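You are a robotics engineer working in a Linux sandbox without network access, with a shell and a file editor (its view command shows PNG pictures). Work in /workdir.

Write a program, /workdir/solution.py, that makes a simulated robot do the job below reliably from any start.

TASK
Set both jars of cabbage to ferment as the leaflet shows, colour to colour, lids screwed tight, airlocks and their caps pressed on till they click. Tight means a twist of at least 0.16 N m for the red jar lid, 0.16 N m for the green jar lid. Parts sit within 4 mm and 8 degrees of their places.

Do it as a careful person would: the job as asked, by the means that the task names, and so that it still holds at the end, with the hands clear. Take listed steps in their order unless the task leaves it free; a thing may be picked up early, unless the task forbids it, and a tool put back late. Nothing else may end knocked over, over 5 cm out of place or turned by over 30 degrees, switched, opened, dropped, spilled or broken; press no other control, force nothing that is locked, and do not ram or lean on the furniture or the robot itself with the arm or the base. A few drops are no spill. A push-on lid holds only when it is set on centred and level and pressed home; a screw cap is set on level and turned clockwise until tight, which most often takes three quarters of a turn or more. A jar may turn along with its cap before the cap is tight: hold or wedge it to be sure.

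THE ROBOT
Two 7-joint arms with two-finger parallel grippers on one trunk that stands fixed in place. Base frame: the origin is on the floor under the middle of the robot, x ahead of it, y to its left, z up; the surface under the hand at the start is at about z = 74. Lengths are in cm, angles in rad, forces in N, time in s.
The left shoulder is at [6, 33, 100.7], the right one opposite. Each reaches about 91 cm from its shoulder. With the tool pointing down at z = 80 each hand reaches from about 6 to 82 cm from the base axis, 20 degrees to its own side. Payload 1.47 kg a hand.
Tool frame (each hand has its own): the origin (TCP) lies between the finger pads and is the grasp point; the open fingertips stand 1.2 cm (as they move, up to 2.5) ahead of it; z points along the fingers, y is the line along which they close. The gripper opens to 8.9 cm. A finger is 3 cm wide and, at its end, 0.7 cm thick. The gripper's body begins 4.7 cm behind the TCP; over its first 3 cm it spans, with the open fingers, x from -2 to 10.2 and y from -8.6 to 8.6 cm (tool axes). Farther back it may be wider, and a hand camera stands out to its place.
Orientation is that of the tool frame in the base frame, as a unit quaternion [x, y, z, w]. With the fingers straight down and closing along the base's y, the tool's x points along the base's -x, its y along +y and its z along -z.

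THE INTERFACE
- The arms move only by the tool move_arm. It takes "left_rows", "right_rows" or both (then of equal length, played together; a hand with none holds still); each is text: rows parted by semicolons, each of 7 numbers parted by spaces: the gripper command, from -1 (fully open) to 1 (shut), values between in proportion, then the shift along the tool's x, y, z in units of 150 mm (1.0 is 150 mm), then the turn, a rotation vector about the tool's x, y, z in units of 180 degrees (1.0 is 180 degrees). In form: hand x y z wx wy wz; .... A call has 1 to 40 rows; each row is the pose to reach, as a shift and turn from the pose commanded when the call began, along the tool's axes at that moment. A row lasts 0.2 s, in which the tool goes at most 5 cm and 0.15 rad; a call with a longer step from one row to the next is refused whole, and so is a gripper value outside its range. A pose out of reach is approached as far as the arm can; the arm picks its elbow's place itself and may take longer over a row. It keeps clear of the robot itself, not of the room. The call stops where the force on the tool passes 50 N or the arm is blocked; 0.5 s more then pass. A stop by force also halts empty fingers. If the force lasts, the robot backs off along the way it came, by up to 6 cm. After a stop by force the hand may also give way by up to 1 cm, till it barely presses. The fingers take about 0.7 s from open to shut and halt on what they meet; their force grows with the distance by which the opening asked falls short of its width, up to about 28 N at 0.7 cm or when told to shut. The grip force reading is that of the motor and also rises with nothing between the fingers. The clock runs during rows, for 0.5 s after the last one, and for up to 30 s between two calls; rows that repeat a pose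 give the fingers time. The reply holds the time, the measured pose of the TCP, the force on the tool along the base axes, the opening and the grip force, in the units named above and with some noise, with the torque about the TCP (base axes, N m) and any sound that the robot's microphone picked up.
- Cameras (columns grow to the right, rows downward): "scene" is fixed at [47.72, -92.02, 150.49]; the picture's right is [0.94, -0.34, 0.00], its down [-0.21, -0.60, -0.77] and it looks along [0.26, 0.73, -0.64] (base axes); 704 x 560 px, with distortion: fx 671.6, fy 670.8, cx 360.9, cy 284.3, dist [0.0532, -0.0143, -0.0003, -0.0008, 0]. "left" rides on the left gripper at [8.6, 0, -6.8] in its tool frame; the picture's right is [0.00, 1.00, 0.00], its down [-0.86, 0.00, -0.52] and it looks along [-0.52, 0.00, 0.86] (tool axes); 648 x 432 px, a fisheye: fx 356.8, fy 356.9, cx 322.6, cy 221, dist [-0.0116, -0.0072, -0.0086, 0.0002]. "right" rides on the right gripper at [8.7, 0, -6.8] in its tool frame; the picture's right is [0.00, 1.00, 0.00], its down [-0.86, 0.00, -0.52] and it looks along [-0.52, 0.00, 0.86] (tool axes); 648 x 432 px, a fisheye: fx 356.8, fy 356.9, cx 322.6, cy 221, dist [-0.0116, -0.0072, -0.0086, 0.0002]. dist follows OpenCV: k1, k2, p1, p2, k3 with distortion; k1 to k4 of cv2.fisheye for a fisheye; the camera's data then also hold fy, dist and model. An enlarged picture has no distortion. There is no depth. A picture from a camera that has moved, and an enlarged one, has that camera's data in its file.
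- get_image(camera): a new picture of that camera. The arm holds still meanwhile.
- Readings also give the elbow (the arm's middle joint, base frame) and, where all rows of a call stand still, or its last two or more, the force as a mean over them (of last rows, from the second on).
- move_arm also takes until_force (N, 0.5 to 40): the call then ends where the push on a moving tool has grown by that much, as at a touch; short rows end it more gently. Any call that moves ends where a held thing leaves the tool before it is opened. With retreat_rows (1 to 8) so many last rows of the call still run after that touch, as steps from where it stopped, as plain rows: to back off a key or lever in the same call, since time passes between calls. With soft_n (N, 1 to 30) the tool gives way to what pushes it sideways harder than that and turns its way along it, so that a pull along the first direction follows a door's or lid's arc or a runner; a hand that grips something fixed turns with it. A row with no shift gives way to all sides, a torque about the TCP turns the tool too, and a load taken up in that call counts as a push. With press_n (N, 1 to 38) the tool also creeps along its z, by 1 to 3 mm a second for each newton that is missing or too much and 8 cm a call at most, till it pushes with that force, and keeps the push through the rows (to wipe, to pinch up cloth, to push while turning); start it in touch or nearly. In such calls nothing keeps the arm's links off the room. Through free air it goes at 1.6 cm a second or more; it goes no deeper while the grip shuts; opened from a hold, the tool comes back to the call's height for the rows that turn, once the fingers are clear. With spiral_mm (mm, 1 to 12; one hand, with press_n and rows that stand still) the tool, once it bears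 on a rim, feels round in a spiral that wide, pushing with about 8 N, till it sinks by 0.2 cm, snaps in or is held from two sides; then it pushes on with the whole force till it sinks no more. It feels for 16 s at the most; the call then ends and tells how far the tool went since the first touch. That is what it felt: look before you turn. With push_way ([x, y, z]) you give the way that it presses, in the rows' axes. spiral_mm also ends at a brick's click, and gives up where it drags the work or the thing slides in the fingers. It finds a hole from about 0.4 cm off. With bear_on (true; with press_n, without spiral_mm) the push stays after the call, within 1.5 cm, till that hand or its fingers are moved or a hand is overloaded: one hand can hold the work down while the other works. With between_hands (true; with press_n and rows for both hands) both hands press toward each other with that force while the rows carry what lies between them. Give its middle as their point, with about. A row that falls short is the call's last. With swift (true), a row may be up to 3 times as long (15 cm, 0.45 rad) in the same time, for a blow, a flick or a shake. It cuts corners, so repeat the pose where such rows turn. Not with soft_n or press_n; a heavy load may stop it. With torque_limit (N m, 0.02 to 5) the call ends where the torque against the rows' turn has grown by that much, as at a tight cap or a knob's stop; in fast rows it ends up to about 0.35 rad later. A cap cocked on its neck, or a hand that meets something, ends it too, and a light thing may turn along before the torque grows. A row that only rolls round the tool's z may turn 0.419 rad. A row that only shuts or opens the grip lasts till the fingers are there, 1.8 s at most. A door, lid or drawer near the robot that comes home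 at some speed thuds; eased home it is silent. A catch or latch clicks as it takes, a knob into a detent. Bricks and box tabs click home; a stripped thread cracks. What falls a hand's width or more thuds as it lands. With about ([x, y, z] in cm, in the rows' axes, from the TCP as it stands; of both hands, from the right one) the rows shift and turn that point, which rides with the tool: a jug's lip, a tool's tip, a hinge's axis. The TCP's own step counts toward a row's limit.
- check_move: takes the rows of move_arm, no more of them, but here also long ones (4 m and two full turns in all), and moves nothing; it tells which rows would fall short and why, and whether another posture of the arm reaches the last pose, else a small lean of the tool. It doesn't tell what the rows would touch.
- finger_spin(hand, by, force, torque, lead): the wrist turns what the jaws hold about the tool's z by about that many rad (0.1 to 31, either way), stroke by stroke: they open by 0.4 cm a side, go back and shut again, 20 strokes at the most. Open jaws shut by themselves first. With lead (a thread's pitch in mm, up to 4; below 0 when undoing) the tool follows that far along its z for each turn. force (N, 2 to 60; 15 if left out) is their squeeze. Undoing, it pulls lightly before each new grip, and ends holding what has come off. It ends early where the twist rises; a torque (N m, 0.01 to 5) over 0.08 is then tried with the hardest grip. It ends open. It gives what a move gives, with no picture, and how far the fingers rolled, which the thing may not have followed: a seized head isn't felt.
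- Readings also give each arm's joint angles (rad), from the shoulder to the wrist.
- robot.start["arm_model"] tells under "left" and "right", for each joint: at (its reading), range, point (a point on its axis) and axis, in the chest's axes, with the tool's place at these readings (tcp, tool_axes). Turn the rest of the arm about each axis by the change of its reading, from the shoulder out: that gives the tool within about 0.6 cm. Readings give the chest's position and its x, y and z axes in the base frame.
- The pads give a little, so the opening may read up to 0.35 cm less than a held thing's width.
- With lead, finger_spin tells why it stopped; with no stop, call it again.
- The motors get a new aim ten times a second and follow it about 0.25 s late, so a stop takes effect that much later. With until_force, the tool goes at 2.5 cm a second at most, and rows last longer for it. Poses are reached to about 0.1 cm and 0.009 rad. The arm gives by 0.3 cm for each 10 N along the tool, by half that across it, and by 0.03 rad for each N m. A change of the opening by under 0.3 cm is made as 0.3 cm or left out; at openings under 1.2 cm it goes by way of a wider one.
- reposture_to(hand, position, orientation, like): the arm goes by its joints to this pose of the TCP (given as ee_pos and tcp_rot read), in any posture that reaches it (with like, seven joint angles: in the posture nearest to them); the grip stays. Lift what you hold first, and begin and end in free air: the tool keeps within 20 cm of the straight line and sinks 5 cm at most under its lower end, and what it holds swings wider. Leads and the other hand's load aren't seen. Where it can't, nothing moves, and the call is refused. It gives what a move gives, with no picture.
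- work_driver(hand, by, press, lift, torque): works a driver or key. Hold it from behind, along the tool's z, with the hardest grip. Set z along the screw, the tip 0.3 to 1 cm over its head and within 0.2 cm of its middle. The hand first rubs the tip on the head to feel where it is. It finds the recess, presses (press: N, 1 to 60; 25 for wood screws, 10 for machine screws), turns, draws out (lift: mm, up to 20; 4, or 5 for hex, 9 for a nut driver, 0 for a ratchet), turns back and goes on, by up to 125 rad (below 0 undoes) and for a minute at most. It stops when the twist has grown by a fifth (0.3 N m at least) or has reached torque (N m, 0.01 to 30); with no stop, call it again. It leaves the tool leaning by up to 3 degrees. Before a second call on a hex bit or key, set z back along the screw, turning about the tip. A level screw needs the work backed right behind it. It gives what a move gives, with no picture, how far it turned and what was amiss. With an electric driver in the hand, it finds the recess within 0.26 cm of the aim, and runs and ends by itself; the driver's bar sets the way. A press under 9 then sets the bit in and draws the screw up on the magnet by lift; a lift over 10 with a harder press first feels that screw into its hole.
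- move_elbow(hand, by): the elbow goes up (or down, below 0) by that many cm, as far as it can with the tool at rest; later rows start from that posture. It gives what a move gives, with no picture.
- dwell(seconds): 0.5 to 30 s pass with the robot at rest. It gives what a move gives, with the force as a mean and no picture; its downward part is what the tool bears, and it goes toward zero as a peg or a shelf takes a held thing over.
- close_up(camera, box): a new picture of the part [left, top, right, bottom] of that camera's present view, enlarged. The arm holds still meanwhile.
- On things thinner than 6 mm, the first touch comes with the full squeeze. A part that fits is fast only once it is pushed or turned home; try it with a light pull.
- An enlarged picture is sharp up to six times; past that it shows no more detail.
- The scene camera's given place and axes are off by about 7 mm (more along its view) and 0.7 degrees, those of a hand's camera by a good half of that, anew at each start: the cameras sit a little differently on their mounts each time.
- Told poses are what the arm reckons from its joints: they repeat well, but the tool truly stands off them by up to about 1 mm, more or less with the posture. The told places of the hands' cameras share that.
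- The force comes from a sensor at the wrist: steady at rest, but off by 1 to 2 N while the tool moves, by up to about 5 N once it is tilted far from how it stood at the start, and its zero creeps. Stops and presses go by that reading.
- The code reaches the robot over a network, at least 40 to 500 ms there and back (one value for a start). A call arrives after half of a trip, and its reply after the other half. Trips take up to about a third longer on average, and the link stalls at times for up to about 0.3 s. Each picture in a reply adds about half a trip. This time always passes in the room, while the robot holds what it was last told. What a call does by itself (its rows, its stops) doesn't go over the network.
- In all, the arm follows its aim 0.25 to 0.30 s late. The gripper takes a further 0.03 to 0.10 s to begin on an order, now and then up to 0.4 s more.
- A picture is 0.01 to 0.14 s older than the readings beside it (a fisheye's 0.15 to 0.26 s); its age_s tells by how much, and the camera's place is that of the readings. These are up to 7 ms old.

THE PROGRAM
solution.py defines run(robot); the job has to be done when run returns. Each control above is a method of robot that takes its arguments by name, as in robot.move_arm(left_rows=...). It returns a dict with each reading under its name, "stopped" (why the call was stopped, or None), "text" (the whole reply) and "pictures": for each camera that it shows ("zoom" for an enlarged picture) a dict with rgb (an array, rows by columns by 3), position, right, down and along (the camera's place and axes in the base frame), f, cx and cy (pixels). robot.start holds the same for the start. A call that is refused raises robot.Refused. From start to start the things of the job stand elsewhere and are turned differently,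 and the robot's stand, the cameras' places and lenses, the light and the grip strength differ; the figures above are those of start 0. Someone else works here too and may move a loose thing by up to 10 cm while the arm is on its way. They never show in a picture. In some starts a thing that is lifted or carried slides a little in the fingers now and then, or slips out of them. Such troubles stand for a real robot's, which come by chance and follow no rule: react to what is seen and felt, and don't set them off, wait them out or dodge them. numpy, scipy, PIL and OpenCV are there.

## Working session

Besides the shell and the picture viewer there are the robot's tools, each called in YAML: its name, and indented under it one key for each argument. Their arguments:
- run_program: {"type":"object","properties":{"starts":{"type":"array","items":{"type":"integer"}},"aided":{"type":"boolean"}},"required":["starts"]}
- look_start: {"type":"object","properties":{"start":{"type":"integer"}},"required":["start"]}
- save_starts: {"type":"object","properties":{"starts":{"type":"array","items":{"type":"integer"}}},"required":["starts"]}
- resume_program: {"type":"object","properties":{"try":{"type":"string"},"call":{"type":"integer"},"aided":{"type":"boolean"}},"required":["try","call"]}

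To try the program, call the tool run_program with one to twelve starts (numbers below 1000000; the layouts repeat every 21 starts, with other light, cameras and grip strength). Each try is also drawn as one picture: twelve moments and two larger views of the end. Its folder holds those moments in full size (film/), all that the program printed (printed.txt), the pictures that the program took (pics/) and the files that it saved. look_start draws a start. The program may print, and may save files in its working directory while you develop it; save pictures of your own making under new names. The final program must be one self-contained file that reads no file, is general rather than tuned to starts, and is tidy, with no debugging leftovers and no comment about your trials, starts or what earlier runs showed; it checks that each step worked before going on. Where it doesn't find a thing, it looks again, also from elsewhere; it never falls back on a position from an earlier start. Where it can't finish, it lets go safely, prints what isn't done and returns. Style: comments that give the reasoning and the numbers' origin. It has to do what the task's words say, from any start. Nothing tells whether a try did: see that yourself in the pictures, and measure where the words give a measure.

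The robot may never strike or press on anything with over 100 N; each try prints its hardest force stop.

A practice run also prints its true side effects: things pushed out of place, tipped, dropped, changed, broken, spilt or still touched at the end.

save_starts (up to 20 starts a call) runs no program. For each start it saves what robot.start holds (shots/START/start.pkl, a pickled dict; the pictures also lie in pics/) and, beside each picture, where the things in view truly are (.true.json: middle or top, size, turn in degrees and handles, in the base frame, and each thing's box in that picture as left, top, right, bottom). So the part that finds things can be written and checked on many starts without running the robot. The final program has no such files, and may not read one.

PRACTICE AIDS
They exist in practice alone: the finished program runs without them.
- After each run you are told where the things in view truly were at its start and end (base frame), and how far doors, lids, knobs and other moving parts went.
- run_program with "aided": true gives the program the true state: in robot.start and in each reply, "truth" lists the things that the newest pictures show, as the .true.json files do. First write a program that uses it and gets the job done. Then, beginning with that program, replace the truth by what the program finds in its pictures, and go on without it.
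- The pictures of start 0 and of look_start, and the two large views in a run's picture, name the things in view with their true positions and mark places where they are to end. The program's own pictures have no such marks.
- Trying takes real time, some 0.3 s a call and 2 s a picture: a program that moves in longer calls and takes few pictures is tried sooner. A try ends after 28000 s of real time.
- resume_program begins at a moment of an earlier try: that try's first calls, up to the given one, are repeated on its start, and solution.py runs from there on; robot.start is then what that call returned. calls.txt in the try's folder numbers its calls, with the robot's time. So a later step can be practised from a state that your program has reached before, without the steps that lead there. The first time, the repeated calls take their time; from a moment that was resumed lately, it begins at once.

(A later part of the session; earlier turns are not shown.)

```bash
cd /workdir && cat src/g_plan.py src/h_hand.py
```

```text
# ---------------------------------------------------------------- planning

OPEN = 8.88
ORDER = ("jar", "weight", "lid", "airlock", "float", "cap")   # the leaflet's steps
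# For each part: what it goes on, and the heights of its foot over that thing's foot where
# it would meet the rim, where the hand sets it, and where it ends up.
Seat = namedtuple("Seat", "base rim set home")
SEATS = {"jar": Seat("stand", 3.2, 1.2, 1.2), "weight": Seat("jar", 13.7, 10.3, 10.3),
         "lid": Seat("jar", 13.7, 12.7, 12.3), "airlock": Seat("lid", 2.6, 1.65, 1.5),
         "float": Seat("airlock", 7.1, 4.9, 2.6), "cap": Seat("airlock", 7.1, 6.15, 6.0)}
# Grips across a part's axis: the turn about that axis in degrees, the width between the
# pads, the height of the fingertips over the foot, and a cost. A jar is best held by its faces.
GRIPS = {"jar": [(spin, 7.0 if spin % 90 else 6.0, low, 2.5 * (spin % 90 > 0))
                 for spin in (0, 45, 90, 135) for low in np.arange(2.7, 7.7, 0.7)],
         "weight": [(0, 0.8, 1.5, 0), (0, 4.4, 0.25, 1), (90, 4.4, 0.25, 1)],
         "lid": [(0, 5.95, 0.4, 0)], "cap": [(0, 3.8, 0.3, 0)],
         "airlock": [(0, 3.2, 2.7, 0), (0, 3.2, 3.9, 0.1)],
         "float": [(0, 2.2, 2.5, 0), (0, 2.2, 0.6, 0.2)]}
REGRASP = 3.0   # the cost of setting a part down on the way
STANDOFF = 2.5   # between the fingertips and a part before the hand goes for it


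class Holds:
    """All ways of holding a part: the tool's poses in the part's frame, with their data."""

    def __init__(self, kind, slack):
        thing, rows = Thing(kind, T=np.eye(4)), []
        over = thing.pivot @ OVER @ inverse(thing.pivot)
        leans = np.radians([-7, 7, *range(-90, 91, 15)])
        for (spin, width, low, cost), lean in product(GRIPS[thing.kind], leans):
            # Leaning pads get their lowest corner onto the axis, but on a slim part they
            # must end short of its far side, or it could not be taken off the table lying.
            past = 1.5 + 0.7 * abs(np.sin(2 * lean)) * (thing.kind != "jar")
            if thing.kind == "airlock" or (thing.kind == "float" and low < 2):
                past = width / 2 - 0.3
            tip = (np.sign(lean) * (past - 1.5 * np.cos(lean)), 0, low + 1.5 * abs(np.sin(lean)))
            tool = (turn(2, np.radians(spin)) @ pose(at=tip) @ turn(1, -lean) @ OVER
                    @ pose(at=(0, 0, -tip_ahead(width))))
            # Only an upright tool fits in a jar's neck or can turn a lid.
            final = {"weight": abs(lean) < 0.2 and width < 1, "lid": lean == 0, "float": low > 2}
            rows.append((tool, width, cost + 0.3 * abs(lean), final.get(thing.kind, True)))
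            if width > 1:
                rows.append((over @ tool, width, cost + 0.8, thing.kind not in final))
        if thing.kind == "airlock":   # end to end, for one that lies across the arm's reach
            rows += [(pose(at=thing.middle) @ turn(0, side * np.pi / 2)
                      @ pose(at=(x, 0, 0.8 - tip_ahead(7.1))), 7.1, 1.5, False)
                     for side in (1, -1) for x in (-0.6, 0, 0.6)]
        self.tool, self.width, self.cost, self.final = map(np.array, zip(*rows))
        self.opening = np.minimum(self.width + np.where(self.width > 1, 1.6, 0.8) + slack, OPEN)
        self.spheres = np.array(list(map(hand_spheres, self.opening, self.width)))
        # How far the tool has to draw back for the fingertips to clear the part.
        self.back = tip_ahead(self.width) - apply(inverse(self.tool), thing.points)[..., 2].min(1)
        gaps = thing.distance(apply(self.tool, self.spheres[..., :3]).reshape(-1, 3))
        self.cost[np.any(gaps.reshape(len(rows), -1) < self.spheres[..., 3] + 0.2, 1)] = np.inf


Move = namedtuple("Move", "hand grasp hold width opening back ends final cost")


class Planner:
    """Chooses the hand and the hold for a part, with stops on a board if no one hold will do.

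    With a `skew` the fingers come at the part that much askew and swing it round as they close.
    """

    def __init__(self, world, hands, thing, skew=0.0, without=()):
        self.world, self.hands, self.thing = world, hands, thing
        self.without = (thing, *without)
        self.holds = Holds(thing.kind, 6 * skew)
        # Turns about the part's axis that leave it as it is; labels and handles count.
        self.turns = np.array(headings(2 if thing.kind in ("jar", "weight") else 48, 2 * np.pi))
        self.skews = np.array([nudge([0, 0, 0, skew * np.cos(a), 0, skew * np.sin(a)])
                               for a in np.arange(8 if skew else 1) * np.pi / 4])

    def effort(self, hand, tools, index, base=None):
        """Cost of tool poses, with the holds of these indices, on the table or over a base.

        The hand must be able both to draw back from the part and to rise with it.
        """
        seat, holds = SEATS[self.thing.kind], self.holds
        back, lift = (STANDOFF, 3.0) if base is None else (0.2, seat.rim - seat.set + 0.8)
        without = self.without + ((base,) if self.thing.kind == "weight" else ())   # it is hollow
        cost = np.where((np.abs(tools[:, 2, 1]) < 0.7) & (tools[:, 2, 2] < 0.3)
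                        & (apply(tools, [CAMERA[:3]])[:, 0, 2] > TABLE + CAMERA[3]),
                        np.abs(tools[:, 2, 1]) + holds.cost[index] / 2, np.inf)
        if self.thing.kind == "jar":   # its 5 N act 6 cm over its foot, and would swing it round
            lever = tools @ (inverse(holds.tool[index]) @ [0, 0, 6, 1] - [0, 0, 0.7, 1])[..., None]
            cost += 0.4 * np.maximum(np.linalg.norm(lever[:, :2, 0], axis=1) - 1, 0) ** 3
        for shift in (0, -tools[:, :3, 2] * (holds.back[index, None] + back), UP * lift):
            moved, alive = shifted(tools, shift), np.flatnonzero(np.isfinite(cost))
            for some in np.array_split(alive, 1 + len(alive) // 4000):
                q, strain = hand.arm.solve(moved[some])
                cost[some] += strain / 3
                q, some = q[np.isfinite(strain)], some[np.isfinite(strain)]
                gaps = self.world.gaps(hand.arm, q, holds.spheres[index[some]], without)
                crowding = np.sum(np.maximum(1.2 - gaps, 0) ** 2, 1)
                cost[some] += np.where(gaps.min(1) > 0.12, 0.05 * crowding, np.inf)
        return cost

    def table(self, poses, wanted, base=None, skews=np.eye(4)[None]):
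        """By pose, hand and hold: the cost of holding the part there, and the tool's pose."""
        cost = np.full((len(poses), *wanted.shape), np.inf)
        best = np.zeros((*cost.shape, 4, 4), np.float32)
        for (h, hand), (p, T) in product(enumerate(self.hands), enumerate(poses)):
            index = np.flatnonzero(wanted[h])
            if len(index):
                tools = T @ self.turns @ self.holds.tool[index, None, None] @ skews[:, None]
                tools = tools.reshape(len(index), -1, 4, 4)
                each = self.effort(hand, tools.reshape(-1, 4, 4), np.repeat(index, tools.shape[1]),
                                   base).reshape(len(index), -1)
                cost[p, h, index] = each.min(1)
                best[p, h, index] = tools[np.arange(len(index)), each.argmin(1)]
        return cost, best

    def rests(self, near, count=2, ways=None):
        """Poses in which the part could be left on a board, at the best few spots of each."""
        thing = self.thing
        spins = {grip[0] for grip in GRIPS[thing.kind]}
        ways = ways or headings(8 if thing.kind in ("jar", "weight") else 1) + [
            R @ turn(2, np.radians(spin)) for R in headings(12, 2 * np.pi, True) for spin in spins]
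        ways = np.array(ways) @ inverse(thing.pivot)
        ways[:, 2, 3] -= apply(ways, thing.points)[..., 2].min(1)
        boards = [other for other in self.world.known() if other.kind == "board"]
        poses = []
        for board in boards:
            spots = apply(board.T, list(product((-7, 0, 7), (-9, -4, 0, 4, 9), [BOARD])))
            spots = spots[spots[:, 0] < board.T[0, 3] + 3]   # the far part has a hole
            room = self.world.distance(spots + UP * 2, (thing, *boards), table=False)
            merit = np.minimum(room, 9) - 0.2 * np.linalg.norm(spots - near, axis=1)
            poses += [shifted(ways, spot) for spot in spots[np.argsort(-merit)[:count]]]
        poses = np.reshape(poses, (-1, 4, 4))
        shadows = apply(poses, thing.points[::5]) * (1 - UP) + UP * (TABLE + 2.5)
        return poses[self.world.distance(shadows, (thing, *boards), table=False).min(1) > 1.5]

    def takes(self):
        """By hand and hold: the cost of taking the part from where it is, and the tool's pose."""
        every = np.tile(np.isfinite(self.holds.cost), (len(self.hands), 1))
        (cost,), (tools,) = self.table(self.thing.T[None], every, skews=self.skews)
        return cost, tools

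    def first_move(self, goals, base=None):
        """The first move on the cheapest way to one of the goals, or None.

        With a base the goals are the part's seat on it, otherwise places to leave it.
        """
        thing, holds = self.thing, self.holds
        every = np.tile(np.isfinite(holds.cost), (len(self.hands), 1))
        take, grasps = self.takes()
        leave = self.table(goals, every & holds.final if base else np.isfinite(take), base)[0]
        put = leave.min(0, initial=np.inf)
        total, ends = take + put, goals
        if total.min() > take.min() + put.min() + REGRASP:
            rests = self.rests(goals[0, :3, 3])
            detour = REGRASP + 0.02 * np.linalg.norm(rests[:, :2, 3] - goals[0, :2, 3], axis=1)
            if thing.kind not in ("jar", "airlock"):   # on their rims these may roll
                detour += 3 * (rests[:, 2, 2] < 0.5)
            likely = [cost < np.sort(cost, None)[16] for cost in (take, put)]
            for wanted in (likely[0] | likely[1], every):
                there, onward = self.table(rests, wanted)[0], put
                for _ in range(3):   # enough to right a part that lies upside down
                    by_way = there + (detour + np.min(there + onward, (1, 2)))[:, None, None]
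                    onward = np.minimum(put, by_way.min(0, initial=np.inf))
                if np.min(take + onward) < total.min():
                    total, ends, leave = take + onward, rests, by_way
                if np.isfinite(total.min()):
                    break
        if not np.isfinite(total.min()):
            return None
        h, g = np.unravel_index(np.argmin(total), total.shape)
        final = ends is goals and base is not None
        return Move(self.hands[h], grasps[h, g].astype(float), holds.tool[g], holds.width[g],
                    holds.opening[g], holds.back[g],
                    ends if final else ends[[np.argmin(leave[:, h, g])]], final, total.min())

    def end_of(self, hand, ends, base=None):
        """The best of these poses for the part as the hand now holds it, or None."""
        poses = (ends[:, None] @ self.turns).reshape(-1, 4, 4)
        tools = poses @ inverse(hand.hold)
        unlike = np.abs(self.holds.width - hand.width) + np.linalg.norm(
            self.holds.tool[:, 2] - inverse(hand.hold)[2], axis=1)
        index = np.argmin(np.where(np.isfinite(self.holds.cost), unlike, np.inf))
        cost = self.effort(hand, tools, np.full(len(tools), index), base)
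        cost += 0.1 * np.abs(hand.arm.solve(tools)[0] - hand.q).max(1, initial=0)
        return poses[np.argmin(cost)] if np.isfinite(cost.min(initial=np.inf)) else None


# ------------------------------------------------------- cameras and hands

class Setback(Exception):
    """A step did not go as planned and has to be taken afresh."""


class Camera:
    def __init__(self, robot, name, hand=None):
        self.robot, self.name, self.hand = robot, name, hand
        self.lens = View(robot.start["pictures"][name], name, hand and hand.T)
        self.error, self.gain = np.eye(4), self.lens.gain

    @property
    def mount(self):
        return self.error @ self.lens.mount

    def prepare(self, view, with_load):
        view.correct(self.error).gain = self.gain
        hand = self.hand
        if hand:
            view.hidden[:] = 0
            cover(view, [apply(view.carrier, block) for block in finger_blocks(hand.width)])
            if hand.load and with_load:
                cover(view, [apply(view.carrier @ hand.hold, p.points) for p in hand.load.solids])
        return view

    def preview(self):
        """The camera's present place and blind spots, without a new picture."""
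        if self.hand:
            self.lens.carrier = self.hand.T
        return self.prepare(self.lens, True)

    def picture(self, of=None, with_load=True):
        """A new picture, enlarged round the given points."""
        time.sleep(0.3)   # a picture is up to 0.26 s older than the readings
        if of is None:
            picture = self.robot.get_image(camera=self.name)["pictures"][self.name]
        else:
            pixels = np.clip(self.preview().project(of), 0, self.lens.size - 1)
            margin = 12 + 0.2 * np.ptp(pixels, axis=0).max()
            box = np.clip([pixels.min(0) - margin, pixels.max(0) + margin], 0, self.lens.size - 1)
            reply = self.robot.close_up(camera=self.name, box=box.astype(int).ravel().tolist())
            picture = reply["pictures"]["zoom"]
        return self.prepare(View(picture, self.name, self.hand and self.hand.T), with_load)


class Hand:
    PARK = np.array([-0.1, -0.5, 0, 2.0, 0, 1.64, 0])   # 38 cm over the table, before its edge
    LEVERS = np.array([85, 85, 60, 65, 28, 28, 12])   # the most cm per rad that a joint moves the hand

    def __init__(self, robot, name, world):
        self.robot, self.name, self.world = robot, name, world
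        self.arm = Arm(name, robot.start)
        self.read(robot.start)
        self.asked = OPEN
        self.load, self.hold = None, None   # the part in the fingers, and its pose in the tool frame
        self.camera = Camera(robot, name, self)

    def read(self, reply):
        def reading(key):
            return np.array(reply[f"{self.name}_{key}"], float)

        self.T = pose(Rotation.from_quat(reading("tcp_rot")).as_matrix(), reading("ee_pos"))
        self.q, self.width = reading("joint angles"), float(reading("width"))
        self.force, self.torque = reading("contact_force"), reading("wrist_torque")
        self.stopped, self.heard = reply.get("stopped") or "", str(reply.get("heard"))

    def call(self, control, **arguments):
        try:
            self.read(getattr(self.robot, control)(**arguments))
        except self.robot.Refused as refusal:
            raise Setback(str(refusal)) from refusal

    def follow(self, poses, **stops):
        """Goes through the poses, one to a row of 0.2 s. Tells whether it was stopped."""
        for first in range(0, len(poses), 40):
            rows = [[1 - 2 * self.asked / OPEN, *offset(self.T, T) / ([15] * 3 + [np.pi] * 3)]
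                    for T in poses[first:first + 40]]
            text = ";".join(" ".join(f"{value:.5f}" for value in row) for row in rows)
            self.call("move_arm", **{f"{self.name}_rows": text}, **stops)
            if self.stopped:
                return True
        return False

    def glide(self, goal, speed=10.0, spin=0.6, **stops):
        """Goes straight to the pose, at so many cm and rad a second."""
        way = offset(self.T, goal)
        seconds = max(np.linalg.norm(way[:3]) / speed, np.linalg.norm(way[3:]) / spin)
        count = int(np.clip(np.ceil(seconds / 0.2), 1, 40))
        return self.follow([self.T @ nudge(way * (k + 1) / count) for k in range(count)], **stops)

    def aim(self, T):
        """Brings the held part to a pose near by, and corrects what the arm falls short."""
        for _ in range(3):
            self.glide(T @ inverse(self.hold), 6)
            if np.linalg.norm((self.T @ self.hold - T)[:2, 3]) < 0.07:
                break

    def grip(self, opening):
        if opening != self.asked:
            self.asked = opening
            self.glide(self.T)

    def swing(self, q):
        """Goes by the joints, which is quick and sets the elbow upright again, if the arm will."""
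        T = self.arm.forward(q)[0]
        try:
            self.call("reposture_to", hand=self.name, position=T[:3, 3].tolist(), like=q.tolist(),
                      orientation=Rotation.from_matrix(T[:3, :3]).as_quat().tolist())
        except Setback:
            return False
        return True

    def room(self, q):
        """The least room round the hand and its load in postures q.

        Height over the table counts a third only, so that moves pass well over anything
        small that the cameras have missed.
        """
        spheres = hand_spheres(self.width)
        if self.load:
            points = apply(self.hold, self.load.points[::5])
            points = np.vstack([points, (points + points[::-1]) / 2])
            spheres = np.vstack([spheres, np.c_[points, np.zeros(len(points))]])
        heights = apply(self.arm.forward(q)[0], spheres[:, :3])[..., 2] - spheres[:, 3] - TABLE
        return np.minimum(self.world.gaps(self.arm, q, spheres, [self.load]).min(-1),
                          heights.min(-1) / 3)

    def travel(self, goal):
        """Goes to a tool pose or a posture, by way of raised postures where things stand between."""
        if goal.ndim == 2:
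            goal, strain = self.arm.solve(goal)
            if not np.isfinite(strain):
                raise Setback("out of reach")
        ends = np.array([self.q, goal])
        places, rooms = self.arm.forward(ends)[0], self.room(ends)
        way = offset(*places)
        short = np.linalg.norm(way[:3]) < 22 and np.linalg.norm(way[3:]) < 0.3
        wanted = 1.2 if short else 3.5 if self.load else 2.5

        def length(a, b):
            return np.linalg.norm((a - b) * self.LEVERS)

        def lack(a, b):
            """How far the room falls short; near the two ends it may be as tight as there."""
            q = np.linspace(a, b, 2 + int(length(a, b) / 1.5))
            away = np.linalg.norm(self.arm.forward(q)[0][:, None, :3, 3] - places[:, :3, 3], axis=-1)
            return max(np.max(np.minimum(np.min(rooms - 0.25 + 0.15 * away, 1), wanted) - self.room(q)), 0)

        legs = []
        for q, T in zip(ends, places):
            inward = unit((self.arm.shoulder - T[:3, 3]) * (1 - UP))
            vias, strain = self.arm.solve(shifted(T, [
                UP * up + inward * near - T[:3, 2] * back
                for up, near, back in product((2, 6, 12, 20, 30), (0, 5, 14), (0, 5))]))
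            legs.append([(q, 0)] + [(via, lack(q, via)) for via in vias[np.isfinite(strain)]])
        routes = sorted(((length(ends[0], a) + length(a, b) + length(b, goal)
                          + 15 * sum(via is not leg[0][0] for via, leg in zip((a, b), legs))
                          + 300 * (first + last), a, b)
                         for (a, first), (b, last) in product(*legs)), key=lambda route: route[0])
        best = (np.inf,)
        for cost, a, b in routes[:300]:
            if cost < best[0]:
                best = min(best, (cost + 300 * lack(a, b), a, b), key=lambda route: route[0])
        route = (ends[0], *best[1:], goal)
        steps = [np.linspace(a, b, 2 + int(max(length(a, b) / 2, np.abs(a - b).sum() / 0.14)))[1:]
                 for a, b in zip(route, route[1:]) if length(a, b) > 0.01]
        for postures in [np.vstack(steps)] if short and steps else steps:
            if short or not self.swing(postures[-1]):
                self.follow(self.arm.forward(postures)[0])
            if self.stopped:
                raise Setback(self.stopped)

    def park(self):
        if np.abs(self.q - self.PARK).max() > 0.1:
            self.travel(self.PARK)

    def camera_poses(self, eyes, targets, rolls):
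        """Tool poses that put the camera at the eyes, looking at the targets."""
        out = np.subtract(targets, self.arm.shoulder)
        heading = np.arctan2(out[..., 1], out[..., 0]) + rolls
        right = np.stack([np.sin(heading), -np.cos(heading), 0 * heading], -1)
        return frame(np.subtract(targets, eyes), right, eyes) @ inverse(self.camera.mount)
```

```bash
cd /workdir && cat src/i_eyes.py src/j_job.py
```

```text
# ---------------------------------------------------------- finding things

class Lookout:
    """Keeps the world up to date with the cameras."""

    def __init__(self, robot, world, hands):
        self.world, self.hands = world, hands
        self.scene = Camera(robot, "scene")
        self.calibrated = False

    def only(self, hand):
        """One hand works at a time; the other keeps out of its way."""
        for other in self.hands:
            if other is not hand:
                other.park()

    def survey(self):
        """Pictures of the whole table: three slanting views a hand, then some from straight above."""
        self.only(None)
        views = [self.scene.picture()]
        for hand in self.hands:
            side = np.array([1, SIDE[hand.name], 1])
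            eyes = side * [(66, 44, 122), (85, 38, 113), (74, 8, 119), (61, 22, 103)] - (0, 4, 0)
            targets = side * [(70, 47, TABLE), (80, 42, TABLE), (70, 6, TABLE)] - (0, 4, 0)
            tools = hand.camera_poses(eyes[:3], targets, side[1] * np.array([0, 0, 0.3]))
            *slanting, above = hand.arm.solve(np.array([*tools, frame(-UP, (1, 0, 0), eyes[3])]))[0]
            rolls = (0,) if self.calibrated else (-2.1, 0, 2.1)
            if not hand.load:
                hand.grip(OPEN)
            for q in slanting + [np.r_[above[:6], roll] for roll in rolls]:
                hand.travel(q)
                views.append(hand.camera.picture())
            hand.park()
        if not self.calibrated:
            errors, self.calibrated = calibrate(views), True
            for camera in (self.scene, *(hand.camera for hand in self.hands)):
                own = [view for view in views if view.camera == camera.name]
                camera.error, camera.gain = errors[camera.name], white_balance(own)
                for view in own:
                    camera.prepare(view, True)
        return views

    def take_stock(self):
        votes = Votes(self.survey())
        for kinds, smallest in ((FIXTURES, 10.5), (ORDER, 3.5)):
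            for thing in self.world.things:
                if thing.kind in kinds:
                    thing.T = votes.search(thing, self.world.unclaimed(thing))[0]
            self.world.map_clutter(votes, smallest)

    def two_views(self, thing):
        """Pictures of the thing's place from two sides, by the hand that gets there best."""
        centre = thing.centre
        # From steep above, the walls of a standing jar mirror the table and hide the cabbage.
        liked = 0.9 if thing.kind == "jar" and thing.T[2, 2] > 0.8 else 0.45
        around, slant, rolls, far = np.array(list(product(
            np.arange(12) * np.pi / 6, (0.25, 0.55, 0.9), np.arange(-3, 4) * 0.6, (0, 8, 16)))).T
        ways = np.c_[np.sin(slant) * np.cos(around), np.sin(slant) * np.sin(around), np.cos(slant)]
        eyes = centre + ways * (18 + thing.radius + far)[:, None]
        sight = centre + ways[:, None] * np.arange(2.5, 25, 1.5)[:, None]
        blocked = np.maximum(2 - self.world.distance(sight, [thing], table=False).min(1), 0)
        options = []
        for hand in self.hands:
            # The fingers stand in the lower half of the picture, so aim the upper half.
            tools = (hand.camera_poses(eyes, centre, rolls) @ hand.camera.mount @ turn(0, -0.12)
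                     @ inverse(hand.camera.mount))
            q, cost = hand.arm.solve(tools)
            cost += 2 * blocked + 2 * np.abs(slant - liked) + 0.06 * far + 50 * bool(hand.load)
            cost[np.isfinite(cost)] += np.where(hand.room(q[np.isfinite(cost)]) > 2.2, 0, np.inf)
            options.append((cost + 0.03 * np.linalg.norm(centre - hand.arm.shoulder), q, hand))
        cost, q, hand = min(options, key=lambda option: np.sort(option[0])[:12].sum())
        self.only(hand)
        views = []
        for _ in range(2):
            k = np.argmin(cost + 0.35 * np.abs(q - hand.q).max(1))
            if np.isfinite(cost[k]):
                hand.travel(q[k])
                views.append(hand.camera.picture())
                cost = cost + 5 * np.maximum(0.7 - angle_between(ways, ways[k]), 0)
        return views

    def locate(self, thing):
        """Finds the thing's exact pose from close by; if it is gone, searches ever wider."""
        allowed = self.world.unclaimed(thing)
        for attempt in range(6):
            views = []
            if thing.T is not None:
                views = self.two_views(thing)
                before = thing.centre
                thing.T, score = settle(thing, thing.T, views)
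                if (score > SURE[thing.kind] and np.linalg.norm(thing.centre - before) < 3
                        and self.world.bears(thing)):
                    return views
                if attempt:
                    allowed &= np.linalg.norm((GRID - before)[..., :2], axis=-1) > 2
            if attempt % 2 or not views:
                views = self.survey()
            thing.T = Votes(views).search(thing, allowed)[0]
        thing.T = None
        raise Setback(f"the {thing} is nowhere to be seen")


# ----------------------------------------------------------------- the job

TIGHT = 0.25   # N m: half as much again as is asked for


class Job:
    def __init__(self, robot):
        self.world = World()
        self.hands = [Hand(robot, name, self.world) for name in SIDE]
        self.lookout = Lookout(robot, self.world, self.hands)
        self.stand = Thing("stand")
        # Large things come first, so that a small one is not taken for a piece of them.
        self.world.things = [self.stand, Thing("board"), Thing("board"), Thing("leaflet")] + [
            Thing(kind, None if kind in ("weight", "float") else colour)
            for kind in ORDER for colour in CABBAGE]
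        self.fitted = {}   # (kind, colour of the set): the part that is in place

    def loose(self):
        return [thing for thing in self.world.things
                if thing.kind in ORDER and thing not in self.fitted.values()]

    def base(self, kind, colour):
        return self.stand if kind == "jar" else self.fitted[SEATS[kind].base, colour]

    @staticmethod
    def seat(kind, colour, base_pose, height):
        side = {"red": -POCKET, "green": POCKET}[colour] if kind == "jar" else 0
        return base_pose @ pose(at=(side, 0, height))

    # ---- taking and leaving

    def plan(self, thing, goals, base=None, without=()):
        for skew in (0, 0.3, 0.6):
            move = Planner(self.world, self.hands, thing, skew, without).first_move(goals, base)
            if move:
                return move
        return None

    def pick(self, thing, move):
        hand = move.hand
        self.lookout.only(hand)
        hand.grip(move.opening)
        hand.travel(move.grasp @ pose(at=(0, 0, -move.back - STANDOFF)))
        T, agreed = fit(thing, thing.T, [hand.camera.picture()], (0.5, 0.3, 0.2), [0.1] * 3 + [0.01] * 3)
        if agreed.mean() < 0.5 * SURE[thing.kind] or np.linalg.norm((T - thing.T)[:3, 3]) > 0.6:
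            raise Setback(f"the {thing} has moved")
        hand.glide(move.grasp, until_force=6)
        if np.linalg.norm(offset(hand.T, move.grasp)[:3]) < 0.5:
            hand.grip(0)
            if abs(hand.width - move.width) < 0.5 or thing.kind == "jar" and hand.width > 5.5:
                hand.load, hand.hold = thing, inverse(move.hold)
                hand.glide(shifted(hand.T, UP * 3), 6)
                return self.check_load(hand, hand.width)
        self.let_go(hand, move)
        raise Setback(f"the fingers did not get hold of the {thing}")

    @staticmethod
    def check_load(hand, width):
        hand.load.T = hand.T @ hand.hold
        if hand.width < max(width - 0.6, 0.4):
            thing, hand.load = hand.load, None
            thing.T = shifted(thing.T, UP * (TABLE + BOARD - thing.T[2, 3]))
            raise Setback(f"the {thing} slipped out of the fingers")

    def let_go(self, hand, move):
        if hand.load:
            hand.load.T, hand.load = hand.T @ hand.hold, None
        hand.grip(move.opening)
        ways = hand.T @ pose(at=np.outer(move.back + np.array([1.5, 0.2, -1]), -UP))
        hand.glide(ways[np.argmax(np.isfinite(hand.arm.solve(ways)[1]))], 8)

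    def measure_hold(self, hand):
        """Sees how the part sits in the fingers. Tells whether it has slid or swung by much."""
        thing, T = hand.load, hand.T @ hand.hold
        view = hand.camera.picture(apply(T, thing.points), with_load=False)
        trials = [fit(thing, T, [view], (0.8, 0.5, 0.3, 0.2, 0.12), (0.4, 0.2, 0.4, 1e-3, swing, 1e-3),
                      hand.T[:3, :3]) for swing in (1e-3, 0.3)]
        T, agreed = trials[int(trials[1][1].mean() > 1.1 * trials[0][1].mean())]
        before = hand.hold
        if agreed.mean() > 0.25:
            hand.hold = inverse(hand.T) @ T
        thing.T, change = hand.T @ hand.hold, offset(before, hand.hold)
        return np.linalg.norm(change[:3]) > 0.7 or np.linalg.norm(change[3:]) > 0.1

    def end_pose(self, hand, ends, base=None):
        end = Planner(self.world, self.hands, hand.load).end_of(hand, ends, base)
        if end is None:
            raise Setback(f"the {hand.load} cannot be set down as it is held")
        return end

    def put_down(self, move, ends):
        """Leaves the held part at one of these poses, or failing that anywhere on a board."""
        hand, thing = move.hand, move.hand.load
        planner = Planner(self.world, self.hands, thing)

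        def best_end():
            as_held = list(np.array(headings(12, 2 * np.pi)) @ pose((hand.T @ hand.hold)[:3, :3]))
            for poses in (ends, *(planner.rests(hand.T[:3, 3], 4, ways) for ways in (None, as_held))):
                end = planner.end_of(hand, poses)
                if end is not None:
                    return end @ inverse(hand.hold)
            raise Setback(f"there is no place for the {thing}")

        for _ in range(2):
            tool = best_end()
            end = tool @ hand.hold
            hand.travel(shifted(tool, UP * 3))
            self.check_load(hand, move.width)
            if not self.measure_hold(hand):
                break
        tool = end @ inverse(hand.hold)
        if not hand.glide(shifted(tool, UP * 0.6), until_force=4):
            hand.glide(shifted(tool, UP * -0.8), 0.6, until_force=3)
        self.let_go(hand, move)

    # ---- fitting

    def sight_base(self, hand, tool, base):
        """Measures the base and the held part with the tool turned as it will be for fitting.

        Both are then seen by the same camera in the same attitude, so that what is left of
        the camera's and the arm's errors drops out of the step from one to the other.
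        """
        steps = np.arange(-12, 13, 2.0)
        shifts = np.array(list(product(steps, steps, (0, 2, 5, 9))))
        q, cost = hand.arm.solve(shifted(tool, shifts))
        shifts, q, cost = (a[np.isfinite(cost)] for a in (shifts, q, cost))
        top = max(piece.high for piece, _ in base.marks)
        points = np.vstack([piece.points for piece, _ in base.marks])
        points = apply(base.T, points[points[:, 2] > top - 1.5])
        view = hand.camera.preview()
        seen = apply(hand.T @ inverse(shifted(tool, shifts)), points[::3])
        cost = (0.3 * cost + 0.06 * np.linalg.norm(shifts, axis=1)
                - 3 * in_sight(view, view.project(seen)).mean(1)
                + 9 * np.maximum(1.2 - hand.room(q), 0))
        ways = (tool @ hand.camera.mount)[:3, 3] + shifts - points.mean(0)
        views = []
        for _ in range(2):
            k = np.argmin(cost)
            hand.travel(q[k])
            views.append(hand.camera.picture(None if base is self.stand else points))
            cost = cost + 4 * np.maximum(0.5 - angle_between(ways, ways[k]), 0)
        return fit(base, base.T, views, (0.8, 0.5, 0.3, 0.2, 0.12), (1, 1, 0.15, 1e-4, 1e-4, 0.2))

    def insert(self, move, colour):
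        hand, thing = move.hand, move.hand.load
        kind, seat, base = thing.kind, SEATS[thing.kind], self.base(thing.kind, colour)
        over = UP * (seat.rim - seat.set)
        end = self.end_pose(hand, move.ends, base)
        T, agreed = self.sight_base(hand, shifted(end, over + UP * 0.8) @ inverse(hand.hold), base)
        self.check_load(hand, move.width)
        if agreed.mean() < 0.25:
            raise Setback(f"the {base} is not where it was")
        end, base.T = T @ inverse(base.T) @ end, T
        if self.measure_hold(hand):
            raise Setback(f"the {thing} has slid in the fingers")
        hand.travel(shifted(end, over + UP * 0.8) @ inverse(hand.hold))
        for reach, angle in [(0, 0)] + list(product((0.15, 0.3), np.arange(6) * np.pi / 3)):
            tried = shifted(end, (reach * np.cos(angle), reach * np.sin(angle), 0))
            tool = tried @ inverse(hand.hold)
            hand.aim(shifted(tried, over + UP * 0.4))
            hand.glide(shifted(tool, UP * (0 if kind == "float" else -0.4)), 0.5, until_force=3)
            self.check_load(hand, move.width)
            if thing.T[2, 3] - end[2, 3] < 0.5:
                return
            hand.glide(shifted(hand.T, UP * (tool[2, 3] + 0.4 - hand.T[2, 3]) + over), 4)
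        raise Setback(f"the {thing} does not go onto the {base}")

    def screw(self, hand, lid):
        lid.T, hand.load = hand.T @ hand.hold, None
        for _ in range(2):
            hand.call("finger_spin", hand=hand.name, by=10, force=30, torque=TIGHT, lead=4)
            hand.asked = hand.width
            if "torque" in hand.stopped:
                return
        raise Setback(f"the {lid} does not get tight")

    def press(self, move, thing):
        """Presses an airlock or a cap on: in the grip as hard as that holds, then from above."""
        hand = move.hand
        clicked = "snap" in hand.heard
        if not clicked:
            hand.glide(shifted(hand.T, UP * -1.2), 0.5, until_force=15)
            clicked = "snap" in hand.heard
        T = thing.T
        self.let_go(hand, move)
        thing.T = T
        if not clicked:
            hand.grip(2.3)
            tips = apply(pose(hand.T[:3, :3]), [(x, 0, tip_ahead(2.3)) for x in (-1.5, 1.5)])
            lowest = tips[tips[:, 2] < tips[:, 2].min() + 0.1].mean(0)
            top = apply(thing.T, [(0, 0, thing.points[:, 2].max())])[0]
            tool = pose(hand.T[:3, :3], top - lowest)
            hand.travel(shifted(tool, UP * 0.7))
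            hand.glide(shifted(tool, UP * -1.8), 0.5, until_force=36)
            clicked = "snap" in hand.heard
            hand.glide(shifted(tool, UP * 1), 4)
        if not clicked:
            raise Setback(f"the {thing} did not click")

    def confirm(self, hand, thing):
        view = hand.camera.picture(apply(thing.T, thing.points))
        fit(thing, thing.T, [view], (0.5, 0.3, 0.2, 0.12), (0.2, 0.2, 0.5, 0.03, 0.03, 1))

    def install(self, kind, colour):
        base, seat = self.base(kind, colour), SEATS[kind]
        goal = self.seat(kind, colour, base.T, seat.set)
        thing = min((t for t in self.loose() if t.kind == kind and t.colour in (None, colour)),
                    key=lambda t: np.inf if t.T is None else np.linalg.norm(t.centre - goal[:3, 3]))
        for _ in range(5):
            try:
                self.lookout.locate(thing)
                goal = self.seat(kind, colour, base.T, seat.set)
                move = self.plan(thing, goal @ headings(12 if kind == "weight" else 1), base)
                if not move:
                    raise Setback(f"no way to take the {thing}")
                self.pick(thing, move)
                if not move.final:
                    self.put_down(move, move.ends)
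                    continue
                self.insert(move, colour)
                if kind == "lid":
                    self.screw(move.hand, thing)
                if kind in ("airlock", "cap"):
                    self.press(move, thing)
                else:
                    self.let_go(move.hand, move)
                thing.T = frame(UP, thing.T[:3, 0], self.seat(kind, colour, base.T, seat.home)[:3, 3])
                self.confirm(move.hand, thing)
                self.fitted[kind, colour] = thing
                return True
            except Setback as setback:
                print(setback)
                if any(hand.load for hand in self.hands):
                    self.put_down(move, move.ends[:0])
        return False

    def run(self):
        self.lookout.take_stock()
        for kind, colour in product(ORDER, CABBAGE):
            if not self.install(kind, colour):
                return
        self.lookout.only(None)


def run(robot):
    Job(robot).run()
```

```bash
cd /workdir && cat dev/probe.py dev/build.sh dev/ed.py dev/lib.py dev/plan.py dev/mont.py; ls runs | tail -20
```

```text
# ---------------- development probe (not part of the final program)
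import pickle,traceback,os,sys
_L=open('log.txt','w');_S=dict(clock=0,n=0,truth={},ims=[],job=None)
def _g(v,n=2): return ' '.join(f'{x:.{n}f}' for x in np.ravel(v))
def _log(*a): print(f"{_S['clock']:.0f} c{_S['n']}",*a,file=_L,flush=True)
_NAMES={'jar stand':('stand',None),'red cabbage jar':('jar','red'),'white cabbage jar':('jar','green'),'glass weight':('weight',None),'airlock float':('float',None),'red jar lid':('lid','red'),'green jar lid':('lid','green'),'red airlock':('airlock','red'),'green airlock':('airlock','green'),'red airlock cap':('cap','red'),'green airlock cap':('cap','green')}
def _err(th,T=None):
    T=th.T if T is None else T
    if T is None: return 'none'
    c=apply(T,[th.middle])[0];ts=[t for t in _S['truth'] if _NAMES.get(t['name'])==(th.kind,th.colour)];tilt=np.degrees(angle_between(T[:3,2],UP))
    if not ts: return f'at {_g(c,1)} t{tilt:.0f}'
    t=min(ts,key=lambda t:np.linalg.norm(c-t['centre']));return f"at {_g(c,1)} t{tilt:.0f} err {_g(c-t['centre'])} t{t['tilt']}"
class _Robot:
    def __init__(s,r): s.r=r;s.start=r.start;s.Refused=r.Refused
    def __getstate__(s): return {}
    def __getattr__(s,k):
        if k.startswith('__') or k=='r': raise AttributeError(k)
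        def f(**kw):
            try: r=getattr(s.r,k)(**kw);_S['n']+=1
            except s.Refused as e: _log('REFUSED',k,{a:_g(b) for a,b in kw.items() if a in('like','position')});raise
            if r.get('truth'): _S['truth']=r['truth']
            if 'clock' in r:
                _S['clock']=r['clock'];h=kw.get('hand') or ('left' if 'left_rows' in kw else 'right')
                ex={a[:2]:b for a,b in kw.items() if a in('until_force','torque_limit','press_n','by')}
                ex.update({a[:30]:(str(b).split(':',1)[-1][:48].replace(' the force on the tool changed by as much as was','FORCE') if a=='stopped' else b) for a,b in r.items() if b is not None and not a.startswith(('left_','right_','chest','stopped in')) and 'joints allow' not in a and a not in('pictures','truth','text','clock')})
                if k=='reposture_to' and np.abs(np.subtract(kw['like'],r[h+'_joint angles'])).max()>.15: ex['dq']=_g(np.subtract(kw['like'],r[h+'_joint angles']))
                _log('  .',h[0],k[:4],_g(r[h+'_ee_pos']),'F',_g(r[h+'_contact_force'],1),'M',_g(r[h+'_wrist_torque']),'w',r[h+'_width'],*[f'{a}={b}' for a,b in ex.items()])
            return r
        return f
def _draw(v,th,T,text,size=240):
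    c=apply(T,[th.middle])[0];u=v.project(c);r=min((th.radius*1.2+.5)*v.f[0]/np.linalg.norm(c-v.T[:3,3]),v.size.max()*.6);k=size/2/r
    if r>v.size.max()*.5: u=v.size/2
    im=cv2.warpAffine(np.uint8(v.rgb*(1-.35*v.hidden[...,None])),np.array([[k,0,size/2-k*u[0]],[0,k,size/2-k*u[1]]]),(size,size));f=lambda p:(v.project(p)-u)*k+size/2
    p,n,g,cl=find_edges(th,T,v,.2)
    for a,w,d in zip(f(p),cl,g): cv2.circle(im,tuple(np.int32(a*8)),8,(0,255,255) if w>.4 and abs(d)<.1 else (0,0,255),-1,cv2.LINE_AA,3)
    cv2.putText(im,f"{_S['clock']:.0f} {text}",(2,12),0,.42,(255,255,255),1,cv2.LINE_AA)
    cv2.imwrite(f"o{len(_S['ims']):03d}_{text.split()[0]}_{th.kind}.jpg",im[...,::-1]);_S['ims'].append(0)
_fit,_settle=fit,settle
def fit(th,T,views,*a,**k):
    r=_fit(th,T,views,*a,**k);f=sys._getframe(1)
    while f.f_code.co_name.startswith('<'): f=f.f_back
    who=f.f_code.co_name
    if who not in('settle','search'):
        _log(who,th,f'{r[1].mean():.2f} n{len(r[1])} d',_g(r[0][:3,3]-T[:3,3]),f'r{np.degrees(np.linalg.norm(offset(T,r[0])[3:])):.1f}',_err(th,r[0]))
        for v in views: _draw(v,th,r[0],f'{who} {r[1].mean():.2f}')
    return r
def settle(th,T,views):
    r=_settle(th,T,views);who=sys._getframe(1).f_code.co_name
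    if who not in('search','<listcomp>','<genexpr>'):
        _log(who,th,f'{r[1]:.2f} d',_g(apply(r[0],[th.middle])-apply(T,[th.middle]),1),_err(th,r[0]))
        for v in views: _draw(v,th,r[0],f'{who} {r[1]:.2f}')
    return r
def _wrap(cls,name,after=None,before=None):
    f=getattr(cls,name)
    def g(*a,**k):
        if before: before(*a,**k)
        r=f(*a,**k)
        if after: after(r,*a,**k)
        return r
    setattr(cls,name,g)
_wrap(Job,'plan',lambda m,j,th,*a,**k:_log('PLAN',th,m and f"{m.hand.name} tilt {np.degrees(np.arccos(-m.grasp[2,2]*.99999)):.0f} hold {np.degrees(np.arccos(-m.hold[2,2]))*(-1 if m.hold[2,0]<-.01 else 1):.0f} w{m.width} open {m.opening:.1f} final {m.final} cost {m.cost:.1f}"))
def _checkpoint(j,kind,colour):
    _log('==== STEP',kind,colour);pickle.dump(j,open(f"state_{_S['n']}.pkl",'wb')) if 0 else None
    st=dict(T=[t.T for t in j.world.things],clutter=None if j.world.clutter is None else np.float16(j.world.clutter),fitted={k:j.world.things.index(v) for k,v in j.fitted.items()},cams={c.name:(c.error,c.gain) for c in(j.lookout.scene,*(h.camera for h in j.hands))},asked=[h.asked for h in j.hands])
    _S.setdefault('states',{'start':_S['start']})[_S['n']]=st;pickle.dump(_S['states'],open('states.pkl','wb'))
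_install=Job.install
def _inst(j,kind,colour):
    if (kind,colour) in j.fitted: return True
    if STOP and (kind,colour)==STOP: raise SystemExit
    _checkpoint(j,kind,colour);return _install(j,kind,colour)
Job.install=_inst
_wrap(Setback,'__init__',before=lambda s,*a:_log('SETBACK',*a))
_run=run
def run(robot):
    R=_Robot(robot);t0=time.process_time()
    if 'pictures' not in robot.start or not robot.start['pictures'] or robot.start.get('clock',1)>0:
        sts=pickle.load(open(RESUME[0],'rb'));st=sts[RESUME[1]];R.start=sts['start'];_S['n']=RESUME[1]
        def stock(lo):
            j=_S['job'];r=R.dwell(seconds=.5);lo.calibrated=True
            for t,T in zip(j.world.things,st['T']): t.T=T
            j.world.clutter=None if st['clutter'] is None else np.float64(st['clutter']);j.fitted.update({k:j.world.things[i] for k,i in st['fitted'].items()})
            for c in(lo.scene,*(h.camera for h in j.hands)): c.error,c.gain=st['cams'][c.name]
            for h,a in zip(j.hands,st['asked']): h.read(r);h.asked=a
        Lookout.take_stock=stock
    _S['start']={k:v for k,v in R.start.items()}
    _wrap(Job,'__init__',lambda r,j,*a:_S.update(job=j))
    try: _run(R)
    except SystemExit: pass
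    except Exception: _log(traceback.format_exc());print(traceback.format_exc()[-600:])
    _log('END cpu',round(time.process_time()-t0))
# usage: build.sh [final] | build.sh 'STOP=("lid","red")' 'RESUME=("/workdir/runs/X/states.pkl",N)'
cd /workdir
if [ "$1" = final ]; then cat src/*.py > solution.py; else (cat src/*.py; echo; echo "STOP=RESUME=None"; for a in "$@"; do echo "$a"; done; cat dev/probe.py) > solution.py; fi
python3 -c "import ast;ast.parse(open('solution.py').read())"
def sub(p,*pairs):
    import glob
    p=glob.glob('/workdir/src/'+p+'_*.py')[0] if len(p)==1 else p
    s=open(p).read()
    for a,b in zip(pairs[::2],pairs[1::2]):
        assert s.count(a)==1,(p,a,s.count(a));s=s.replace(a,b)
    open(p,'w').write(s)
def between(p,a,b,new):
    import glob
    p=glob.glob('/workdir/src/'+p+'_*.py')[0] if len(p)==1 else p
    s=open(p).read();i=s.index(a);j=s.index(b,i) if b else len(s)
    open(p,'w').write(s[:i]+new+s[j:])
import glob,pickle,sys,os
os.chdir('/workdir');sys.path.insert(0,'dev')
for _f in sorted(glob.glob('src/*.py')): exec(compile(open(_f).read(),_f,'exec'))
from mont import mont
np.set_printoptions(precision=3,suppress=True,linewidth=170)
def load(s,cal=True):
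    d=pickle.load(open(f'data/{s}.pkl','rb'));V=[]
    for w in d['views']:
        v=View(w['pic'],w['cam'],w['tool']);v.tag=w['tag'];v.thing=w.get('thing');V.append(v)
    if cal:
        f=f'data/{s}.cal'
        if not os.path.exists(f): pickle.dump(calibrate([v for v in V if not v.thing]),open(f,'wb'))
        E=pickle.load(open(f,'rb'))
        for v in V:
            v.correct(E[v.camera])
            if v.camera!='scene': cover(v,[apply(v.carrier,b) for b in finger_blocks(8.88)])
        for c in E:
            g=white_balance([v for v in V if v.camera==c and not v.thing])
            for v in V:
                if v.camera==c: v.gain=g
    return V,d['truth']
def rectify(v,T,xr,yr,res=.02,grid=1.):
    X=np.stack(np.meshgrid(np.arange(*xr,res),np.arange(*yr,res)[::-1]),-1)
    P=np.concatenate([X,np.zeros(X.shape[:2]+(1,))],-1);u=np.float32(v.project(apply(T,P.reshape(-1,3))).reshape(X.shape))
    m=cv2.remap(v.rgb,u[...,0],u[...,1],cv2.INTER_CUBIC)
    for x in np.arange(np.ceil(xr[0]),xr[1],grid):
        for y in np.arange(np.ceil(yr[0]),yr[1],grid):
            cv2.drawMarker(m,(int(round((x-xr[0])/res)),int(round(m.shape[0]-1-(y-yr[0])/res))),(0,0,255) if x or y else (0,255,255),cv2.MARKER_CROSS,5)
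    return m

NAMES={'jar stand':('stand',None),'red cabbage jar':('jar','red'),'white cabbage jar':('jar','green'),'glass weight':('weight',None),'airlock float':('float',None),'red jar lid':('lid','red'),'green jar lid':('lid','green'),'red airlock':('airlock','red'),'green airlock':('airlock','green'),'red airlock cap':('cap','red'),'green airlock cap':('cap','green'),'fermenting set right board':('board',None),'fermenting set left board':('board',None),'fermenting set leaflet':('leaflet',None)}
def true_thing(t):
    th=Thing(*NAMES[t['name']]);th.T=pose(at=t['centre'])@turn(2,np.radians(t['yaw']))@turn(0,np.pi/2 if t['tilt']>60 else 0)@pose(at=-th.middle);return th
def draw(v,things,size=300,T=None,edges=False,rad=None):
    things=things if isinstance(things,list) else [things];th=things[0];T0=th.T if T is None else T
    if size:
        c=apply(T0,[th.middle])[0];u=v.project(c);r=(rad or th.radius*1.15)*v.f[0]/np.linalg.norm(c-v.T[:3,3]);k=size/2/r
        im=cv2.warpAffine(v.rgb,np.array([[k,0,size/2-k*u[0]],[0,k,size/2-k*u[1]]]),(size,size));f=lambda p:(v.project(p)-u)*k+size/2
    else: im=v.rgb.copy();f=v.project
    for th in things:
        p,n,g,cl=find_edges(th,th.T if T is None else T,v,.3)
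        for a in f(p): cv2.circle(im,tuple(np.int32(a*8)),8,(0,0,255),-1,cv2.LINE_AA,3)
        if edges:
            for a,w in zip(f(p+n*g[:,None]),cl): cv2.circle(im,tuple(np.int32(a*8)),8,(0,255,255) if w>.5 else (0,0,0),-1,cv2.LINE_AA,3)
    return im
def label(im,t): cv2.putText(im,t,(2,12),0,.42,(255,255,255),1,cv2.LINE_AA);return im
exec(open('dev/lib.py').read())
class FH:
    def __init__(s,h,st): s.name=h;s.arm=Arm(h,st)
def world(s):
    d=pickle.load(open(f'data/{s}.pkl','rb'));L,cl=pickle.load(open(f'data/{s}.things','rb'));W=World();W.things=[Thing(*l) for l in L];W.clutter=cl
    for t in d['truth']:
        if t['name'] not in NAMES or NAMES[t['name']][0] in FIXTURES: continue
        same=[w for w in W.things if (w.kind,w.colour)==NAMES[t['name']]];c=np.array(t['centre'])
        if min(np.linalg.norm(w.centre-c) for w in same)>.35:
            w=max(same,key=lambda w:min(np.linalg.norm(w.centre-u['centre']) for u in d['truth'] if u['name']==t['name']))
            V,_=load(s);vs=[v for v in V if v.thing and np.linalg.norm(v.thing['centre']-c)<1];th=true_thing(t)
            w.T=max([fit(th,pose(at=c)@turn(2,k*np.pi/2)@pose(at=-c)@th.T@turn(2,r),vs,(.4,.3,.2),(.05,.05,.05,.001,.001,.3)) for k in range(4) for r in (0,np.pi/4,np.pi/2,-np.pi/4)],key=lambda r:np.sum(r[1]-.3))[0]
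    return W,[FH(h,d['start']) for h in SIDE]
if __name__=='__main__':
  for s in map(int,sys.argv[1:]):
    W,hands=world(s);t0=time.time();done={};row=[]
    for kind in ORDER:
        for col in CABBAGE:
            base=W.things[0] if kind=='jar' else done[SEATS[kind].base,col]
            goal=base.T@pose(at=[(POCKET if col=='green' else -POCKET)*(kind=='jar'),0,SEATS[kind].set])
            th=min([w for w in W.things if w.kind==kind and w.colour in(None,col) and w not in done.values()],key=lambda w:np.linalg.norm(w.centre-goal[:3,3]))
            goals=goal@np.array(headings(12 if kind=='weight' else 1));txt=''
            for n in range(4):
                for sk in(0,.3,.6):
                    P=Planner(W,hands,th,sk);m=P.first_move(goals,base)
                    if m: break
                    txt+='~'
                if m is None: txt+='NONE';break
                txt+=f'{m.hand.name[0]}{np.degrees(np.arccos(-m.grasp[2,2])):.0f}/{np.degrees(np.arccos(-m.hold[2,2]))*(-1 if m.hold[2,0]<-.01 else 1):.0f}'+(f'w{m.width}' if m.width>6.5 else '')+(f'[{m.cost:.0f}]' if n==0 and m.cost>6 else '')
                th.T=m.ends[0]
                if m.final: break
            th.T=goal;done[kind,col]=th
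            if len(txt)>9 or '~' in txt: row.append(col[0]+kind[0].upper()+':'+txt)
    print(s,f'{time.time()-t0:.0f}s',*row)
import sys,glob
from PIL import Image,ImageDraw
def mont(files,out,cols=3,w=648):
    ims=[Image.open(f).convert('RGB') if isinstance(f,str) else Image.fromarray(f) for f in files]
    ims=[m.resize((w,int(m.height*w/m.width)),Image.LANCZOS) if m.width!=w else m for m in ims]
    h=max(m.height for m in ims);o=Image.new('RGB',(cols*w,h*((len(ims)+cols-1)//cols)))
    for i,m in enumerate(ims):
        if isinstance(files[i],str): ImageDraw.Draw(m).text((3,3),'/'.join(files[i].split('/')[-3:])[-45:],fill=(255,255,0))
        o.paste(m,((i%cols)*w,(i//cols)*h))
    o.save(out)
if __name__=='__main__':
    mont(sys.argv[3:],'/tmp/a.png',int(sys.argv[1]),int(sys.argv[2]))
007_start14
007_start15
007_start16
007_start17
007_start18
007_start19
008_start18
009_start18
010_start18
011_start18
012_start5
012_start7
013_start11
013_start3
013_start5
013_start7
014_start11
014_start3
014_start5
014_start7
```

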